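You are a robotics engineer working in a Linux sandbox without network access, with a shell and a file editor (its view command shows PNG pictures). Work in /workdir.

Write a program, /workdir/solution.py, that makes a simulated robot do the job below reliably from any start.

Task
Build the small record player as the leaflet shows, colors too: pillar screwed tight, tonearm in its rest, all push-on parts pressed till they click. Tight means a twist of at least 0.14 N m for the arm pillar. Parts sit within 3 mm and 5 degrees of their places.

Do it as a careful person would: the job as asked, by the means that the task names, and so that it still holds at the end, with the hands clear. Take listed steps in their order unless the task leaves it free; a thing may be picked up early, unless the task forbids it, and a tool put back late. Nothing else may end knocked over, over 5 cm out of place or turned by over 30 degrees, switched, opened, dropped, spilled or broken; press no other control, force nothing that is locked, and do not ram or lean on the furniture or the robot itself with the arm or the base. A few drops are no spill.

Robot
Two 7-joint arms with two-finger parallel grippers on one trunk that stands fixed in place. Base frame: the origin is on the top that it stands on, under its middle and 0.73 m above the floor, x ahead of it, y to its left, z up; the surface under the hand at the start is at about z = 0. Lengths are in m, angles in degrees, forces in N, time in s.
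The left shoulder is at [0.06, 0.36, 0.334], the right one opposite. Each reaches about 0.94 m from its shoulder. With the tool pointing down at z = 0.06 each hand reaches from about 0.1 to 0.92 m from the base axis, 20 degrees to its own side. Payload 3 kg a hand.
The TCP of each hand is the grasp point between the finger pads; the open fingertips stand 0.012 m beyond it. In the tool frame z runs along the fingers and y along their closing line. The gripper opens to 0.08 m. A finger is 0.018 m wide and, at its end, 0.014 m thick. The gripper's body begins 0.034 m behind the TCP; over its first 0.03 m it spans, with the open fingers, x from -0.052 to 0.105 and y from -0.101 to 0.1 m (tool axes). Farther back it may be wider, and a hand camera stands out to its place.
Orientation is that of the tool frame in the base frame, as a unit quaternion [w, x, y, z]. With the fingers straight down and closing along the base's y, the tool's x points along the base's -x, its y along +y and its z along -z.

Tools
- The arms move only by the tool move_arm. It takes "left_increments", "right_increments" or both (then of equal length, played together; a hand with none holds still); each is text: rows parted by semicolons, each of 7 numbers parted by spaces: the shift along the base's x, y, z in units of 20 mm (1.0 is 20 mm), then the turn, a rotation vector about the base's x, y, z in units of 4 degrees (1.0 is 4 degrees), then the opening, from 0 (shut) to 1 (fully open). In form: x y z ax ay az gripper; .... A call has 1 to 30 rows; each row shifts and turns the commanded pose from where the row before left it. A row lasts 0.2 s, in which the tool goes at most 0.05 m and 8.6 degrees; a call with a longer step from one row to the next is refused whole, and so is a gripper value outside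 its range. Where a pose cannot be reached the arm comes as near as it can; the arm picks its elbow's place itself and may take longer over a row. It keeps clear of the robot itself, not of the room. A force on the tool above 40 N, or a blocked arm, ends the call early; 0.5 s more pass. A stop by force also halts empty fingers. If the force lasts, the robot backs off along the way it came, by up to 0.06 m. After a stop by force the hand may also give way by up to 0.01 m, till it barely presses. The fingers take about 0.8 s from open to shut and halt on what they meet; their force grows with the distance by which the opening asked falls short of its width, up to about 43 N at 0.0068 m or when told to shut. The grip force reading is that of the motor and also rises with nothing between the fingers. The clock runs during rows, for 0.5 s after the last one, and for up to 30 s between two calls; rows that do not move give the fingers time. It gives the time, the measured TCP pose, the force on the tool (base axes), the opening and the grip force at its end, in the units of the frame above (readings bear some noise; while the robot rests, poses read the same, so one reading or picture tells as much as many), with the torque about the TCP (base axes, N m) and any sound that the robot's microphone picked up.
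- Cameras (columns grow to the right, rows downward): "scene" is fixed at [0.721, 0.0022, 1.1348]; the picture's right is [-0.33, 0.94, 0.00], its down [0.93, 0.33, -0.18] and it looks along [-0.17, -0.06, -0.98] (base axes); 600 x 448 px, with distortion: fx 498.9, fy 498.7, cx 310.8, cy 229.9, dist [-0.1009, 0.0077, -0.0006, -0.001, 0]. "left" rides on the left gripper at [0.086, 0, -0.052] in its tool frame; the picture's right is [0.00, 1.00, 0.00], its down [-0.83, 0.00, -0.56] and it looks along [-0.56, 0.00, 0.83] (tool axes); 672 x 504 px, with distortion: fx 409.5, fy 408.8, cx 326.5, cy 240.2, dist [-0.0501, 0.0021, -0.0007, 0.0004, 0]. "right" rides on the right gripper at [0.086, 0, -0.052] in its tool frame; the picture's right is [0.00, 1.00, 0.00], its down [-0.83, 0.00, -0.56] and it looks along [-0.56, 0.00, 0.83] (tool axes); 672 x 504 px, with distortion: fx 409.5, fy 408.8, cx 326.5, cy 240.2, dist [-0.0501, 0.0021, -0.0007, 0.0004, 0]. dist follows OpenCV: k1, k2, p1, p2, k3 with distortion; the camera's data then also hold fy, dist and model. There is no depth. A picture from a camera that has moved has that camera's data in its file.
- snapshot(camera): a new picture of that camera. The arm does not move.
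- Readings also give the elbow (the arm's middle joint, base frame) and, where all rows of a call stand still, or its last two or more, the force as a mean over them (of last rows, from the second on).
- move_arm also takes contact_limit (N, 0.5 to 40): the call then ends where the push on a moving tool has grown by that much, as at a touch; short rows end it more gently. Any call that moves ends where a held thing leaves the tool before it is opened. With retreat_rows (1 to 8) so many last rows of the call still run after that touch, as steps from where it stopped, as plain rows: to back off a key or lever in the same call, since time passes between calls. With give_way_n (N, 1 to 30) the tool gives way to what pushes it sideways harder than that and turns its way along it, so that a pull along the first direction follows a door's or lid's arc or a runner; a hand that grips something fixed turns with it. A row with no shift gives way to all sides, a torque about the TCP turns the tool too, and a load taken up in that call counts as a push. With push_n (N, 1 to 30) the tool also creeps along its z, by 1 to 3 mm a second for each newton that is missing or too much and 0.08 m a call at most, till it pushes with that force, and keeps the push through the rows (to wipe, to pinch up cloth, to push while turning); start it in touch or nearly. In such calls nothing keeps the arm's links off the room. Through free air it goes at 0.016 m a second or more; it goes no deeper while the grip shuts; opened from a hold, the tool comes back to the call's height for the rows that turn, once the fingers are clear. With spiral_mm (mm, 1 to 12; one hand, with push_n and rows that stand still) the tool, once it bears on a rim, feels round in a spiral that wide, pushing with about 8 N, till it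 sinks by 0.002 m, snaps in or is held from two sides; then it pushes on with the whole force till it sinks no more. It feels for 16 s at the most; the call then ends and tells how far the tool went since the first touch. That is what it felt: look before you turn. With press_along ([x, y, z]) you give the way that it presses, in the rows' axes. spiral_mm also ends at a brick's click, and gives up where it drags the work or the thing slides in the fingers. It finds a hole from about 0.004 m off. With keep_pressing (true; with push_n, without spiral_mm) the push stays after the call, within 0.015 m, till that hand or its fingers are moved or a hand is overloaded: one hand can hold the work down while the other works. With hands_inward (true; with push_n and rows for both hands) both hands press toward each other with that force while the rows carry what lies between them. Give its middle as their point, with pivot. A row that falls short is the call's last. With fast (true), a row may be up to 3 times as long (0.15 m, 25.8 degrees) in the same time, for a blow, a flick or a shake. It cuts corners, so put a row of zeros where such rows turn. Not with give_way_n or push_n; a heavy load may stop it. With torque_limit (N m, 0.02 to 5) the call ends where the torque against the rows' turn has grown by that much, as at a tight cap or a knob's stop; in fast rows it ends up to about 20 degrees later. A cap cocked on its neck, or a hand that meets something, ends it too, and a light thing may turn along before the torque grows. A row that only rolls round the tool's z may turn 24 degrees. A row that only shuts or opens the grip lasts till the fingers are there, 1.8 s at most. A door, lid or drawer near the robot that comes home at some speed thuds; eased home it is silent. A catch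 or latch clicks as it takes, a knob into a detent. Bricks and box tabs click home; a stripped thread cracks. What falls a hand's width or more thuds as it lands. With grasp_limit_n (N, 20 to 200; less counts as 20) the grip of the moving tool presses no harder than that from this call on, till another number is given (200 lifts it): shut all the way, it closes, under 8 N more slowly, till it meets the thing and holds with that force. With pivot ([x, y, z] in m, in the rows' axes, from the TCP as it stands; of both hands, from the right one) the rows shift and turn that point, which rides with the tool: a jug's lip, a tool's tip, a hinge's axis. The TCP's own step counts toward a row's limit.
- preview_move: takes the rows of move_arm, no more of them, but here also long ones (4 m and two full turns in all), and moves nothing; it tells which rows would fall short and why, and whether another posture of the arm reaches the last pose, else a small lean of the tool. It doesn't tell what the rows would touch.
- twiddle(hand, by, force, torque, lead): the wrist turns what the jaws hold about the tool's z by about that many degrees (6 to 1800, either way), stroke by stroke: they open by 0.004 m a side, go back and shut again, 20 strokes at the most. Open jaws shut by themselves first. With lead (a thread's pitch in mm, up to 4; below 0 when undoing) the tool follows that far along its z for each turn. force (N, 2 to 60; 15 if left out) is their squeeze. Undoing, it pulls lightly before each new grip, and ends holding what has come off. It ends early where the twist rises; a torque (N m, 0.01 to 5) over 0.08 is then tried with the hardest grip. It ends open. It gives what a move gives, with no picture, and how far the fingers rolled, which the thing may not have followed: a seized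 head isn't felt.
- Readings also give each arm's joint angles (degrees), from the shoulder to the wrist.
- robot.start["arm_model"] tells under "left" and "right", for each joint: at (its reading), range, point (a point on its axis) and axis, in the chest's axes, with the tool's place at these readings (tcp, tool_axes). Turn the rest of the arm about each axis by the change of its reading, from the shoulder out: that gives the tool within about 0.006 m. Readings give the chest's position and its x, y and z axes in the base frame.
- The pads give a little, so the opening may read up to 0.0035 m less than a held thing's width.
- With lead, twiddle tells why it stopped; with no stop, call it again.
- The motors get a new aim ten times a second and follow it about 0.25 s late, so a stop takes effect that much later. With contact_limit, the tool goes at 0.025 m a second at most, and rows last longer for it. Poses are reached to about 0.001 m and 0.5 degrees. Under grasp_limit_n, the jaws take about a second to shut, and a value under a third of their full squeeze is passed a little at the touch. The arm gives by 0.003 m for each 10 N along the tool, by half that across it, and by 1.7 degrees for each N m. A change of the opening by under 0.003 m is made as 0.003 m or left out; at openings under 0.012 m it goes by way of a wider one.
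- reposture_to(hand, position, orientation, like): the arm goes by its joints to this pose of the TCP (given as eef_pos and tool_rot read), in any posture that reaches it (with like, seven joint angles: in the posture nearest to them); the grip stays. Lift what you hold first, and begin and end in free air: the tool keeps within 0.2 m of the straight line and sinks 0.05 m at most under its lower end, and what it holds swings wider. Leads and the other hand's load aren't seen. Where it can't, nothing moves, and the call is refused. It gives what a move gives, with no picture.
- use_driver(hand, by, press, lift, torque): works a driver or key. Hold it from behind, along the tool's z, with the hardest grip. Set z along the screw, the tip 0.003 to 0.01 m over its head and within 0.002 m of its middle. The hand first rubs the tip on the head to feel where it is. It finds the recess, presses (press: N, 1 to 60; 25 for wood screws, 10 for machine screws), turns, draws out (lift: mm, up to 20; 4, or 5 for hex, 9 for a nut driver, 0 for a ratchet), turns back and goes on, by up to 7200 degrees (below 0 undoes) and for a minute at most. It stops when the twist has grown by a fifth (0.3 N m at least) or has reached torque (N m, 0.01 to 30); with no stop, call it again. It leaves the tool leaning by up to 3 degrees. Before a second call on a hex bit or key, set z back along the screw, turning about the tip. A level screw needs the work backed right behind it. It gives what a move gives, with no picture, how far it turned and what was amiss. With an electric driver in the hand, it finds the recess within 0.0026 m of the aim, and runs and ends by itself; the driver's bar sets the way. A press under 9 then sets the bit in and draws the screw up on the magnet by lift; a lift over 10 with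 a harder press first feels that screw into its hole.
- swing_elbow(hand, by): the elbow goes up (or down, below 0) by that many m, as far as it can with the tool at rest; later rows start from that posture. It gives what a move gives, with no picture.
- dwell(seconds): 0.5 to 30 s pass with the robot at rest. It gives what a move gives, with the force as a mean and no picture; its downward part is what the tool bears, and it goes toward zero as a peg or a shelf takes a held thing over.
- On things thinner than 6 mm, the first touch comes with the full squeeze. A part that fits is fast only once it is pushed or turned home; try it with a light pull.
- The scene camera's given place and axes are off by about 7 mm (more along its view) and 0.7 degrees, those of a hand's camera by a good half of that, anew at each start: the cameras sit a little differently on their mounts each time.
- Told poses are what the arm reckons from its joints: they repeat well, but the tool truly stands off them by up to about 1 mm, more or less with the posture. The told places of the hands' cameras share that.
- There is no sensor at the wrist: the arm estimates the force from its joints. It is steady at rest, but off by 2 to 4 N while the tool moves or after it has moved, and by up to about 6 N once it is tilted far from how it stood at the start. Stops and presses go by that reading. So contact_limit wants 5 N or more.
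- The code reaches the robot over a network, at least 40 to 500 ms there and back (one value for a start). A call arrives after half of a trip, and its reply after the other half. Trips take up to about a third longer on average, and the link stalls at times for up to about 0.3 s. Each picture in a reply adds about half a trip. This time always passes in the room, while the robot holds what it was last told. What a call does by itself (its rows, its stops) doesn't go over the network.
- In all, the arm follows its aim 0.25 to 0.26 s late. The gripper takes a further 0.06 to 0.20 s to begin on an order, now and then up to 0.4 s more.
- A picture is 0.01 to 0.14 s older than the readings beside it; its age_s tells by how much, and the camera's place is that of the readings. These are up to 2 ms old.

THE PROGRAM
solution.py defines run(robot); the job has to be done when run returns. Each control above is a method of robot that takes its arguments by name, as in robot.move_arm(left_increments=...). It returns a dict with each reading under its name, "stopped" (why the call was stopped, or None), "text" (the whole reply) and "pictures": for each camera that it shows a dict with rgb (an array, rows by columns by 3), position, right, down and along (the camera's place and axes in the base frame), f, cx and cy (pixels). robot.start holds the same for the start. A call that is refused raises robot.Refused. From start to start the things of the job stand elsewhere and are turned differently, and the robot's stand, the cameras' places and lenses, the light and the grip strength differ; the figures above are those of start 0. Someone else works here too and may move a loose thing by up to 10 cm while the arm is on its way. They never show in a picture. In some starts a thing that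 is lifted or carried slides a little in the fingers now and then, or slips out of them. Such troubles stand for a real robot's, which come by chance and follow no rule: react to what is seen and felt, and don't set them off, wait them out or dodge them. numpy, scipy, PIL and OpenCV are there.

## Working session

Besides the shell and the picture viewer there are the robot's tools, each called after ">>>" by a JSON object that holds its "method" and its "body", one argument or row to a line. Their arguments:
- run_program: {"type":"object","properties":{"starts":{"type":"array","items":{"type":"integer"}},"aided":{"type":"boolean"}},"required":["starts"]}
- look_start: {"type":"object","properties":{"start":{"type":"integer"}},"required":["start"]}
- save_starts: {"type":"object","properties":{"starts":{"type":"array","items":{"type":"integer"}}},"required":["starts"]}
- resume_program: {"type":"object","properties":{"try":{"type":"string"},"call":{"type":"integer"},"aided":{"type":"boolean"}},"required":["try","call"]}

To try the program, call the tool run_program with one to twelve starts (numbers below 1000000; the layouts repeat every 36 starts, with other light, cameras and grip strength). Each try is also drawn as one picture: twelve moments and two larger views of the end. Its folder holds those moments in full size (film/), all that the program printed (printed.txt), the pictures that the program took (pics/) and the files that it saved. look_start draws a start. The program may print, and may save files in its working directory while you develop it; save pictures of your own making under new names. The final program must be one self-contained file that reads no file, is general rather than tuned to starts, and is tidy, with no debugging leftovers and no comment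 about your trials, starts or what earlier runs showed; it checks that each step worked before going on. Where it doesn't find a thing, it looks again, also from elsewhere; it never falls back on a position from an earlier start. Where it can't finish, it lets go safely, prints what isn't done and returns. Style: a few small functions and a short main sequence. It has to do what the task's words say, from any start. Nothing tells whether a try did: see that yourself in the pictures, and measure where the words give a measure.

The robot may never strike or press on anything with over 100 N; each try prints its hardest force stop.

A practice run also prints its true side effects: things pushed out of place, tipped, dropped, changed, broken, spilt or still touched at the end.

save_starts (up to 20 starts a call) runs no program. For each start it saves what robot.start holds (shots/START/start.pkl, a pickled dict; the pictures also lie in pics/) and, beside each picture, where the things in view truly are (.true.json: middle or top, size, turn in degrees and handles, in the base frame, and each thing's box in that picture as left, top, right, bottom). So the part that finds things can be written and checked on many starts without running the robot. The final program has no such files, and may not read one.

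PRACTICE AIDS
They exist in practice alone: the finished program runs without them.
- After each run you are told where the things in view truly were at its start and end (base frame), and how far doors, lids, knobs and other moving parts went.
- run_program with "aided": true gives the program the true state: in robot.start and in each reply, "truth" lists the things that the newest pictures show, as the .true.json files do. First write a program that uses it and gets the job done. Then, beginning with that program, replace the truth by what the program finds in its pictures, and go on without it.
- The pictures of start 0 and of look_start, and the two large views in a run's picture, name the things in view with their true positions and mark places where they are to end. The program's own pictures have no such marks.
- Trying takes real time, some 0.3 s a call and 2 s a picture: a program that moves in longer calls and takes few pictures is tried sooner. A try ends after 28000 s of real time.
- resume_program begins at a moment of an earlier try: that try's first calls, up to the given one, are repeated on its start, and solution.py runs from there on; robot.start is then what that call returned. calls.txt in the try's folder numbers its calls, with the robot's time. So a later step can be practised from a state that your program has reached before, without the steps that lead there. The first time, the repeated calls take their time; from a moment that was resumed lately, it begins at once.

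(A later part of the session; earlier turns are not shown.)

```bash
cd /workdir && ls && cat mk && wc -l src/*.py
```

```text
cal1.py
dev.py
e1.py
ed.py
exp1.py
exp2.py
exphead.py
explib.py
final_v1.py
final_v2.py
final_v3.py
final_v4.py
final_v5.py
final_v6.py
final_v7.py
fp.py
lg
m1.py
meas.py
mk
pics
rp.py
runs
shots
sm
solution.py
src
src_ctx10
src_ctx11
src_ctx12
src_ctx5
src_ctx6
src_ctx7
src_ctx8
src_ctx9
src_v7
st.py
start0
sv.py
t1.py
t2.py
t_39.py
t_a.py
t_b340.py
t_cal.py
t_clut.py
t_col.py
t_cream.py
t_dim.py
t_direct.py
t_drop.py
t_end.py
t_find.py
t_find2.py
t_hard.py
t_ik.py
t_ik2.py
t_jig.py
t_jig2.py
t_leaf.py
t_leaf2.py
t_leaf3.py
t_leaf4.py
t_leaf5.py
t_leaf6.py
t_moved.py
t_or.py
t_p2.py
t_peak.py
t_plan.py
t_prof.py
t_q3.py
t_q328.py
t_rest.py
t_s350.py
t_show.py
t_side.py
t_side2.py
t_sprof.py
t_urges.py
tmp
tools.py
x_drag.py
x_dropper.py
x_jig.py
x_probe.py
x_urge.py
#!/bin/bash
cd /workdir
if [ "$1" = final ]; then cat src/[a-y]_*.py > solution.py; else cat src/[a-z]_*.py $1 > solution.py; fi
python -m pyflakes solution.py 2>/dev/null | head; python -c "import ast;ast.parse(open('solution.py').read())" && wc -l solution.py
  124 src/a_geometry.py
   76 src/b_kit.py
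  180 src/c_vision.py
   49 src/d_terrain.py
  187 src/e_arm.py
  235 src/f_search.py
  132 src/g_bench.py
  167 src/h_plan.py
  266 src/i_skills.py
   94 src/z_debug.py
 1510 total
```

```bash
cd /workdir && diff -ru src_v7 src -x __pycache__ ; cat src/z_debug.py; cat x_dropper.py
```

```text
diff -ru -x __pycache__ src_v7/a_geometry.py src/a_geometry.py
--- src_v7/a_geometry.py	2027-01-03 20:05:13.389424360 +0000
+++ src/a_geometry.py	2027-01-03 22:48:26.658622017 +0000
@@ -104,6 +104,7 @@
         self.edges, self.skin, self.colours = np.array(edges), skin[order], colours[order]
         self.points = np.vstack([self.edges[:, 0], self.skin[:, 0]])
         self.corners = self.edges[thinned(self.edges[:, 0], spacing * 1.5), 0]
+        self.extremes = np.vstack([self.corners, *(corners for _, corners in solids)])
         self.middle = (self.points.min(0) + self.points.max(0)) / 2
         self.reach = norm(self.points - self.middle, axis=1).max()
         self.centres = np.array([corners.mean(0) for _, corners in solids])
diff -ru -x __pycache__ src_v7/b_kit.py src/b_kit.py
--- src_v7/b_kit.py	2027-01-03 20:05:13.389410600 +0000
+++ src/b_kit.py	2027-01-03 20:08:07.417241524 +0000
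@@ -14,11 +14,12 @@
     """A part of the kit.  Its frame has z along its axis, up when built in, and its origin at its foot.
 
     The first solid is the one to search for.  The waist (width, from, to) is where the fingers hold it to build it in,
-    and the girths are where they may take it from the side."""
+    and the girths are where they may take it from the side, round its axis or that of a further frame.
+    The lies are the tilts in which it can rest, and the flanks its turns about its axis when it rests on its side."""
 
-    def __init__(self, name, seat, waist, *solids, bores=(0, 0), lies=(0, 90, 180), pressed=False, girths=None):
+    def __init__(self, name, seat, waist, *solids, bores=(0, 0), lies=(0, 90, 180), pressed=False, girths=None, flanks=(0,)):
         self.name, self.seat, self.bores, self.lies, self.pressed = name, seat, bores, lies, pressed
-        self.waist, self.girths = waist, girths or [waist]
+        self.waist, self.girths, self.flanks = waist, girths or [waist], flanks
         self.top = max(float(corners[:, 2].max()) for _, corners in solids if norm(corners[:, :2].mean(0)) < 1)
         mouths = [spot("", radius, height) for radius, height in zip(bores, (0, self.top)) if radius]
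         self.shape = Shape(*solids, *mouths, spacing=np.clip(max(np.ptp(c, axis=0).max() for _, c in solids) / 16, 1.5, 4))
@@ -51,9 +52,9 @@
          tine(1), tine(-1), lies=(0, 90), pressed=True, girths=[(16, 14, 45), (9.8, 1, 12)]),
     Part("arm pillar", STUD, (26, 0, 30), rod("black", 12.9, 0, 30), pin(2.45, 30, 55.3), bores=(4.6, 0), lies=(0, 90),
          pressed=True, girths=[(26, 0, 30), (4.9, 31, 55)]),
-    Part("tonearm", STUD @ shift(z=30), (20, 0, 16), box("red", (102, 128), (-7.5, 7.5), (0, 13)), rod("steel", 10, 0, 16),
-         rod("steel", 3.9, 9, 102, shift(z=8) @ spin(y=90)), box("steel", (-42.5, -7), (-6, 6), (0, 6)), pin(2.9, 6, 21, shift(-32)),
-         bores=(2.7, 2.7), lies=(0,)),
+    Part("tonearm", STUD @ shift(z=30), (20, 0, 16), box("red", (100.5, 127.5), (-7.2, 7.2), (1, 13.2)), rod("steel", 10, 0, 16),
+         rod("steel", 3.6, 9, 101, shift(z=9) @ spin(y=90)), box("steel", (-41, -7), (-7, 7), (0.5, 6.2)), pin(2.9, 6, 21, shift(-32)),
+         bores=(2.7, 2.7), lies=(0, 90), flanks=(90, -90), girths=[(20, 0, 16), (5.8, 6, 21, shift(-32) @ spin(z=90))]),
     Part("counterweight", STUD @ shift(-32, 0, 36), (18.5, 0, 13), rod("steel", 9.2, 0, 13), bores=(3.3, 3.3), lies=(0, 90)),
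     Part("pivot cap", STUD @ shift(z=46), (16, 0, 13), rod("blue", 7.9, 0, 13), bores=(3, 0), pressed=True),
     Part("speaker", WELL @ shift(z=-14), (50, 14, 26), rod("chrome", 25, 14, 25.5), rod("chrome", 17.8, 0, 14), spot("black", 22.9, 25.5),
diff -ru -x __pycache__ src_v7/f_search.py src/f_search.py
--- src_v7/f_search.py	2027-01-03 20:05:13.389461660 +0000
+++ src/f_search.py	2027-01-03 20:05:13.403646410 +0000
@@ -133,7 +133,7 @@
 def stances(part, tilts):
     """The turns with these tilts in which the part looks different."""
     step = int(np.clip(330 / part.shape.reach, 4, 24))
-    return [spin(z=yaw) @ spin(y=tilt) for tilt in tilts
+    return [spin(z=yaw) @ spin(y=tilt) @ spin(z=flank) for tilt in tilts for flank in (part.flanks if tilt > 45 else (0,))
             for yaw in range(0, 360, step if not part.round else 360 if tilt % 180 == 0 else 45 if tilt % 150 < 30 else step)]
 
 
@@ -170,8 +170,8 @@
         return merit(part, found, views, things) - 0.07 * np.clip(wobble(part.shape, found, floor) - 1, 0, 4) - 0.005 * tilt, found
 
     uneven = np.ptp(floor[cells(apply(pose, part.shape.corners))]) > 2
-    return max([fitted(levelled(part, pose), 0.7, 2 if part.name == "arm rest" else 0.02)]
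-               + ([fitted(pose, 1.5, 8)] if uneven else []), key=first)
+    rocks = part.name == "arm rest" or (not part.round and tilt_of(pose) > 45)
+    return max([fitted(levelled(part, pose), 0.7, 2 if rocks else 0.02)] + ([fitted(pose, 1.5, 8)] if uneven else []), key=first)
 
 
 def examine(part, place, views, things, floor, known=None):
diff -ru -x __pycache__ src_v7/g_bench.py src/g_bench.py
--- src_v7/g_bench.py	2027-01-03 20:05:13.389475420 +0000
+++ src/g_bench.py	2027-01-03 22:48:26.659689267 +0000
@@ -100,7 +100,7 @@
         self.take_stock(views)
 
     def take_stock(self, views):
-        """Finds the loose parts that are not clearly where they were, and what else stands about."""
+        """Finds the loose parts that are not clearly where they were, and what else stands about; far off, that may be tall."""
         earlier = {part: examine(part, part.centre, views, self.things(part), self.floor(part), part.pose)
                    for part in KIT if part.pose is not None and not part.built}
         for part, (fit, pose) in earlier.items():
@@ -108,6 +108,8 @@
         self.search(KIT, views, 0.6, earlier)
         unknown = (cv2.dilate(relief(self.things()), disc(3)) == 0) & ~self.beyond()
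         self.clutter = cv2.dilate(clutter_heights(views, unknown, list(self.poses.items())), disc(4))
+        offsets = GRID - self.poses[BOARD][:2, 3]
+        self.clutter[(offsets[..., 0] < -250) & (np.abs(offsets[..., 1]) > 600) & (self.clutter > 110)] = 270
 
     def beyond(self):
         """The cells past the front edge of the board, which is also that of the table."""
diff -ru -x __pycache__ src_v7/h_plan.py src/h_plan.py
--- src_v7/h_plan.py	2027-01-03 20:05:13.389977370 +0000
+++ src/h_plan.py	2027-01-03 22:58:50.809895924 +0000
@@ -13,10 +13,16 @@
     return 0.5 * ((np.abs(x) < 8.5) & (z > -6) & (z < 11)).sum()
 
 
+def leeway(part, tool, width):
+    """By how much more than that width the fingers can open before the rest of the part is in their way."""
+    x, y, z = apply(inv(tool), part.shape.extremes).T
+    beside = np.abs(y[(np.abs(x) < 12.5) & (z < 13) & (np.abs(y) > width / 2 + 1)])
+    return 2 * (beside.min(initial=np.inf) - 15.5) - width
+
+
 def fits_hand(part, tool, width):
-    """Whether the part keeps off the palm, and nothing wider than that meets the pads."""
-    x, y, z = apply(inv(tool), part.shape.corners).T
-    return z.min() > -31 and not ((np.abs(x) < 11.5) & (z < 13) & (np.abs(y) > width / 2 + 0.6)).any()
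+    """Whether the part keeps off the palm, and nothing wider than that meets the fingers."""
+    return apply(inv(tool), part.shape.corners)[:, 2].min() > -31 and leeway(part, tool, width) > 7
 
 
 def ease(terrain, tool, width):
@@ -40,21 +46,21 @@
             for tool in tools if fits_hand(part, tool, width) for yaw in range(0, 360, 15 if part.round else 180)]
 
 
-def side_grasps(part, terrain, girth, tilt):
+def side_grasps(part, terrain, tilt, width, low, high, at=np.eye(4)):
     """For each way the fingers can come at a girth, the best grasp with which the part can be set down at that tilt."""
-    (width, low, high), rise, grasps = girth, part.pose[2, :3], []
+    rise, grasps = (part.pose @ at)[2, :3], []
     level = np.degrees(np.arctan2(rise[1], rise[0]))
     yaws = range(0, 360, 15) if abs(rise[2]) > 0.7 else [side + roll for side in (0, 180) for roll in (-26, -17, -8, 0, 8, 17, 26)]
     for slant in (slant for slant in range(-180, 180, 6) if abs(abs(slant) - tilt) < 80):
         turn = spin(y=-tilt if slant > 0 else tilt)
-        ground = apply(turn, part.shape.corners)[:, 2].min() if tilt else low
+        ground = apply(turn @ inv(at), part.shape.corners)[:, 2].min() if tilt else low
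         tools = [shift(aside, 0, height) @ DOWN @ spin(y=slant) @ shift(z=-3)
                  for aside in range(-8, 9, 2) for height in np.linspace(low - 5, high + 6, 20)]
         held = [(min(hold_length(tool, low, high), 14) / 2 + 0.05 * (tool[2, 3] - abs(tool[0, 3])) - 4 * (width < 10), tool) for tool in tools
                 if apply(turn @ tool, TIPS)[:, 2].min() > ground + 1.6 and hold_length(tool, low, high) >= min(5, (high - low) * 0.35)
-                and fits_hand(part, tool, width)]
+                and fits_hand(part, at @ tool, width)]
         for yaw in yaws if held else ():
-            turned = [Grasp(spin(z=level + yaw) @ tool, width, worth) for worth, tool in held[::1 + len(held) // 40]]
+            turned = [Grasp(at @ spin(z=level + yaw) @ tool, width, worth) for worth, tool in held[::1 + len(held) // 40]]
             grasps.append(max(turned, key=lambda grasp: grasp.worth + ease(terrain, part.pose @ grasp.tool, width)))
     return [grasp for grasp in grasps if part.round or fits_hand(part, grasp.tool, width)]
 
@@ -126,7 +132,8 @@
             value -= norm(end[:2, 3] - start[:2, 3]) / 150 + norm(end[:3, :3] - start[:3, :3]) / 3
             ranked += [(value - norm([start[:3, 3], end[:3, 3]] - arm.anchors[0], axis=1).sum() / 150, Plan(arm, grasp, 0, goal, host))
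                        for arm in arms if value > -np.inf]
-        return next((pair for pair in sorted(ranked, key=first, reverse=True)[:40] if reached(pair[1].arm, pair[1].goal @ grasp.tool)), None)
+        ranked.sort(key=first, reverse=True)
+        return next((pair for pair in ranked[:35] + ranked[35:210:5] if reached(pair[1].arm, pair[1].goal @ grasp.tool)), None)
 
     takings = [(grasp.worth + ease(terrain, part.pose @ grasp.tool, grasp.width) + RANDOM.normal(0, whim), grasp) for grasp in grasps]
     for taking, grasp in sorted((pair for pair in takings if pair[0] > -np.inf), key=first, reverse=True)[:250]:
@@ -134,7 +141,8 @@
         plans += [(taking + found[0], found[1])] if found else []
     if plans:
         plan = max(plans, key=first)[1]
-        return plan._replace(opening=opening_for(terrain, part.pose @ plan.grasp.tool, plan.grasp.width, 15))
+        tool, width, _ = plan.grasp
+        return plan._replace(opening=opening_for(terrain, part.pose @ tool, width, min(15, leeway(part, tool, width))))
 
 
 def plan_to_move(bench, part, terrain, whim):
@@ -143,7 +151,7 @@
     A round part may be let go a little short of level; it settles by itself."""
     spots, now = free_spots(bench, part), round(tilt_of(levelled(part, part.pose)))
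     for tilt in (lie + short for lie in part.lies for short in ((0, 13) if part.round else (0,)) if lie + short <= now):
-        grasps = [grasp for girth in part.girths for grasp in side_grasps(part, terrain, girth, tilt)]
+        grasps = [grasp for girth in part.girths for grasp in side_grasps(part, terrain, tilt, *girth)]
         grasps += pinches(part) if tilt == now else []
         plan = best_plan(bench, part, grasps, lambda grasp: beds(bench, part, tilt, spots, terrain, grasp), terrain, whim)
         if plan:
diff -ru -x __pycache__ src_v7/i_skills.py src/i_skills.py
--- src_v7/i_skills.py	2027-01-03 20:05:13.389958170 +0000
+++ src/i_skills.py	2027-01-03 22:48:26.659537457 +0000
@@ -108,9 +108,9 @@
     arm.move(shift(z=35) @ arm.tool, pace=10)
 
 
-def release(arm, terrain, width):
+def release(arm, terrain, width, most=31):
     """Opens wide, so that nothing can hang on a finger, and rises."""
-    arm.move(grip=opening_for(terrain, arm.tool, width, 31), wait=1)
+    arm.move(grip=opening_for(terrain, arm.tool, width, min(most, 31)), wait=1)
     arm.load = arm.load[:0]
     withdraw(arm)
 
@@ -138,17 +138,18 @@
     """Moves the part as planned; puts it back if that goes wrong while it is still in the hand."""
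     arm, held, pose = plan.arm, pick(bench, part, plan), part.pose
     arm.load, arm.clicks, part.pose, part.clicked = apply(held, part.shape.corners), 0, None, False
+    tool, width, _ = plan.grasp
     try:
         part.pose = deliver(bench, part, plan, held)
     except Trouble:
         arm.move(wait=3)
-        if arm.opening > max(2, plan.grasp.width - 8):
+        if arm.opening > max(2, width - 8):
             hover(bench, arm, pose @ inv(held))
             lower(arm, pose @ inv(held))
-            release(arm, bench.terrain(), plan.grasp.width)
+            release(arm, bench.terrain(), width, leeway(part, tool, width))
             part.pose = pose
         raise
-    release(arm, bench.terrain(part), plan.grasp.width)
+    release(arm, bench.terrain(part), width, leeway(part, tool, width))
     part.clicked |= arm.clicks > 0
 
 


# ================================================================ dev only
import resource, pickle, time, traceback, functools
np.set_printoptions(suppress=True, precision=1, linewidth=200)
LOG = open("log.txt", "w"); T0 = time.time(); STATE = dict(pic=0, call=0, truth=[], bench=None)
_print = print
def log(*a): _print(*a, file=LOG, flush=True)
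def print(*a): log("PRINT", *a)
def pz(P): return "None" if P is None else "%s t%.0f y%.0f" % (P[:3, 3], tilt_of(P), np.degrees(np.arctan2(P[1, 0], P[0, 0])))
def dz(P): return "%s%s" % (P[:3, 3], turn_of(P))
ALIAS = {'platter': 'player platter', 'tonearm': 'kit tonearm', 'speaker': 'speaker unit', 'grille': 'speaker grille', 'orange knob': 'ribbed knob', 'white knob': 'ribbed knob'}
def vs_truth(part, pose):
    if pose is None: return ""
    c = apply(pose, part.shape.middle); L = [t for t in STATE["truth"] if t["name"] == ALIAS.get(part.name, part.name)]
    if not L: return ""
    t = min(L, key=lambda t: norm(np.array(t["centre"]) * 1000 - c))
    return "TRUE d%s t%s y%s" % (np.array(t["centre"]) * 1000 - c, t["tilt"], t["yaw"])
class Spy:
    def __init__(self, robot): self.robot, self.start, self.Refused = robot, robot.start, robot.Refused
    def __getattr__(self, name):
        def call(**kw):
            STATE["call"] += 1
            try: r = getattr(self.robot, name)(**kw)
            except Exception as e:
                log("   REFUSED", name, np.array(kw.get("position", 0)) * 1000, str(e)[:200]); raise
            if r.get("truth"): STATE["truth"] = r["truth"]["things"] if isinstance(r["truth"], dict) else r["truth"]
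            if name == "snapshot":
                STATE["pic"] += 1; return r
            hand = kw.get("hand") or ("left" if "left_increments" in kw else "right")
            if name == "reposture_to" and np.abs(np.array(r[hand + "_joint angles"]) - kw["like"]).max() > 20:
                log("   #%d POSTURE asked %s got %s" % (STATE["call"], np.array(kw["like"]), np.array(r[hand + "_joint angles"])))
            skip = ("time_s", "chest", "left_", "right_", "left joints", "right joints", "stops so far")
            extra = " / ".join(l[:230] for l in r["text"].split("\n") if l and not l.startswith(skip))
            opts = {k: v for k, v in kw.items() if k not in ("hand", "position", "orientation", "like") and not k.endswith("increments")}
            if opts or extra or r["stopped"] or r[hand + "_finger_force"] > 30 and not STATE.get("held"):
                log("   #%d %s %s %s p%s w%.1f F%s Tz%.2f %s" % (STATE["call"], hand[0], name[:4], opts or "", np.array(r[hand + "_eef_pos"]) * 1000, r[hand + "_gripper_width"] * 1000,
                    np.array(r[hand + "_wrist_force"]), r[hand + "_wrist_torque"][2], extra))
            STATE["held"] = r[hand + "_finger_force"] > 30
            return r
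        return call
def snap(tag, **more):
    b = STATE["bench"]; names = {PLINTH: "PLINTH", BOARD: "BOARD", JIG: "JIG", LEAFLET: "LEAFLET"}
    pickle.dump(dict(more, poses={names[k]: v for k, v in b.poses.items()}, parts={p.name: (p.pose, p.built) for p in KIT}, clutter=b.clutter.astype(np.uint8),
                     lens={a.name: (a.lens.error, a.lens.cast) for a in b.arms}, pic=STATE["pic"], truth=STATE["truth"]), open("s%04d_%s.pkl" % (STATE["call"], tag), "wb"))
def watch(owner, name, show):
    get, put = (owner.__getitem__, owner.__setitem__) if isinstance(owner, dict) else (functools.partial(getattr, owner), functools.partial(setattr, owner))
    f = get(name)
    def g(*a, **k):
        t = time.process_time(); r = f(*a, **k); m = show(r, *a, **k)
        if m: log("%s %s (%.0fs)" % (name, m, time.process_time() - t))
        return r
    put(name, g)
def _look(v, arm):
    v.number = STATE["call"]
    pickle.dump(dict(v.picture, rgb=cv2.imencode(".png", v.picture["rgb"])[1], opening=v.opening, hand=arm.name, truth=STATE["truth"]), open("v%04d.pkl" % STATE["call"], "wb"))
def _survey(r, b, *a):
    snap("survey"); return "#%d plinth %s missing %s weak %s" % (STATE["call"], pz(b.poses[PLINTH]), [p.name for p in KIT if p.pose is None],
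                                                       ["%s %.2f" % (p.name, p.fit) for p in KIT if p.pose is not None and not p.built and p.fit < 0.9])
def _plan(p, b, part, *a, **k):
    snap("plan", part=part.name)
    if p is None: return "NONE"
    a, e, ter = part.pose @ p.grasp.tool, p.goal @ p.grasp.tool, b.terrain(part)
    return "%s %s lean %.0f>%.0f room %d,%d worth %.1f grasp %s goal %s" % (p.arm.name, "FINAL" if p.host is PLINTH else "step", 180 - tilt_of(a), 180 - tilt_of(e),
        ter.hand_room(a, p.grasp.width + 7), ter.hand_room(e, p.grasp.width + 7), p.grasp.worth, p.grasp.tool[:3, 3], pz(p.goal))
G = globals()
watch(Bench, "__init__", lambda r, b, *a: STATE.update(bench=b))
watch(Arm, "look", _look)
watch(Bench, "survey", _survey)
watch(Bench, "first_survey", _survey)
watch(Bench, "fitted_plinth", lambda r, *a: "%.2f %s" % (r[0], pz(r[1])))
watch(Arm, "tour", lambda r, *a: str([v.number for v in r]))
watch(G, "locate", lambda r, b, p, *a: "fit %.2f %s %s" % (p.fit, pz(p.pose), vs_truth(p, p.pose)))
watch(G, "plan_for", _plan)
watch(G, "seen_in_hand", lambda r, p, h, v: "v%d change %s%s fit %.2f %s" % (v.number, (r - h)[:3, 3], turn_of(r @ inv(h)), merit(p, v.tool @ r, [v], ()), vs_truth(p, v.tool @ h)))
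watch(G, "slide", lambda r, *a: "%.2f" % r)
watch(G, "seat_error", lambda r, b, p, *a: "fit %.2f %s %s" % (p.fit, dz(r), vs_truth(p, b.poses[PLINTH] @ p.seat)))
_refit, _build, _insert, _run, _merit = Bench.refit, build, insert, run, merit
def refit(b, shape, views, *a, **k):
    old = b.poses[shape]; _refit(b, shape, views, *a, **k); log("refit", len(views), dz(inv(old) @ b.poses[shape]))
Bench.refit = refit
NEEDS = {"idler cap": ["idler wheel"], "record weight": ["platter"], "tonearm": ["arm pillar", "arm rest"], "counterweight": ["tonearm"], "pivot cap": ["tonearm"], "grille": ["speaker"]}
def build(b, part):
    if any(p.name in NEEDS.get(part.name, ()) and not p.built for p in KIT): return False
    log("==== %s #%d wall %.0f" % (part.name, STATE["call"], time.time() - T0))
    try: return _build(b, part)
    except Trouble as t: log("FAILED", t)
def insert(arm, part, tool, *a):
    log("insert to", tool[:3, 3]); r = _insert(arm, part, tool, *a); log("inserted: off", (arm.tool - tool)[:3, 3], "clicks", arm.clicks, part.clicked); return r
def run(robot):
    try: _run(Spy(robot))
    except Exception: log(traceback.format_exc()); _print("CRASH")
    log("END wall %.0f cpu %.0f calls %d rss %d" % (time.time() - T0, time.process_time(), STATE["call"], resource.getrusage(0).ru_maxrss / 1024))
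    if not all(p.built for p in KIT): _print("not built:", [p.name for p in KIT if not p.built])
_swing, _carry = Arm.swing, carry
DROPS, DONE = np.random.default_rng(int(time.time() * 1000) % 100000), set()
def swing(arm, start, end, pose):
    if len(arm.load) and STATE.get("drop"):
        STATE["drop"] = False
        f = DROPS.uniform(0, 0.9); mid = start + f * (end - start)
        if f > 0.25: _swing(arm, start, mid, arm.chain(mid)[0])
        else: f = 0
        nxt = arm.chain(start + (f + 0.1) * (end - start))[0]
        arm.move(nxt, grip=arm.opening + 10, pace=15, wait=2); arm.move(grip=0, wait=1)
        log("DROPPED at", arm.tool[:3, 3], "opening", arm.opening)
        return "DROPPED"
    return _swing(arm, start, end, pose)
Arm.swing = swing
def carry(bench, part, plan):
    STATE["drop"] = part.name not in DONE and DROPS.random() < {"tonearm": 1, "platter": 0.4}.get(part.name, 0.22)
    if STATE["drop"]: DONE.add(part.name)
    return _carry(bench, part, plan)
```

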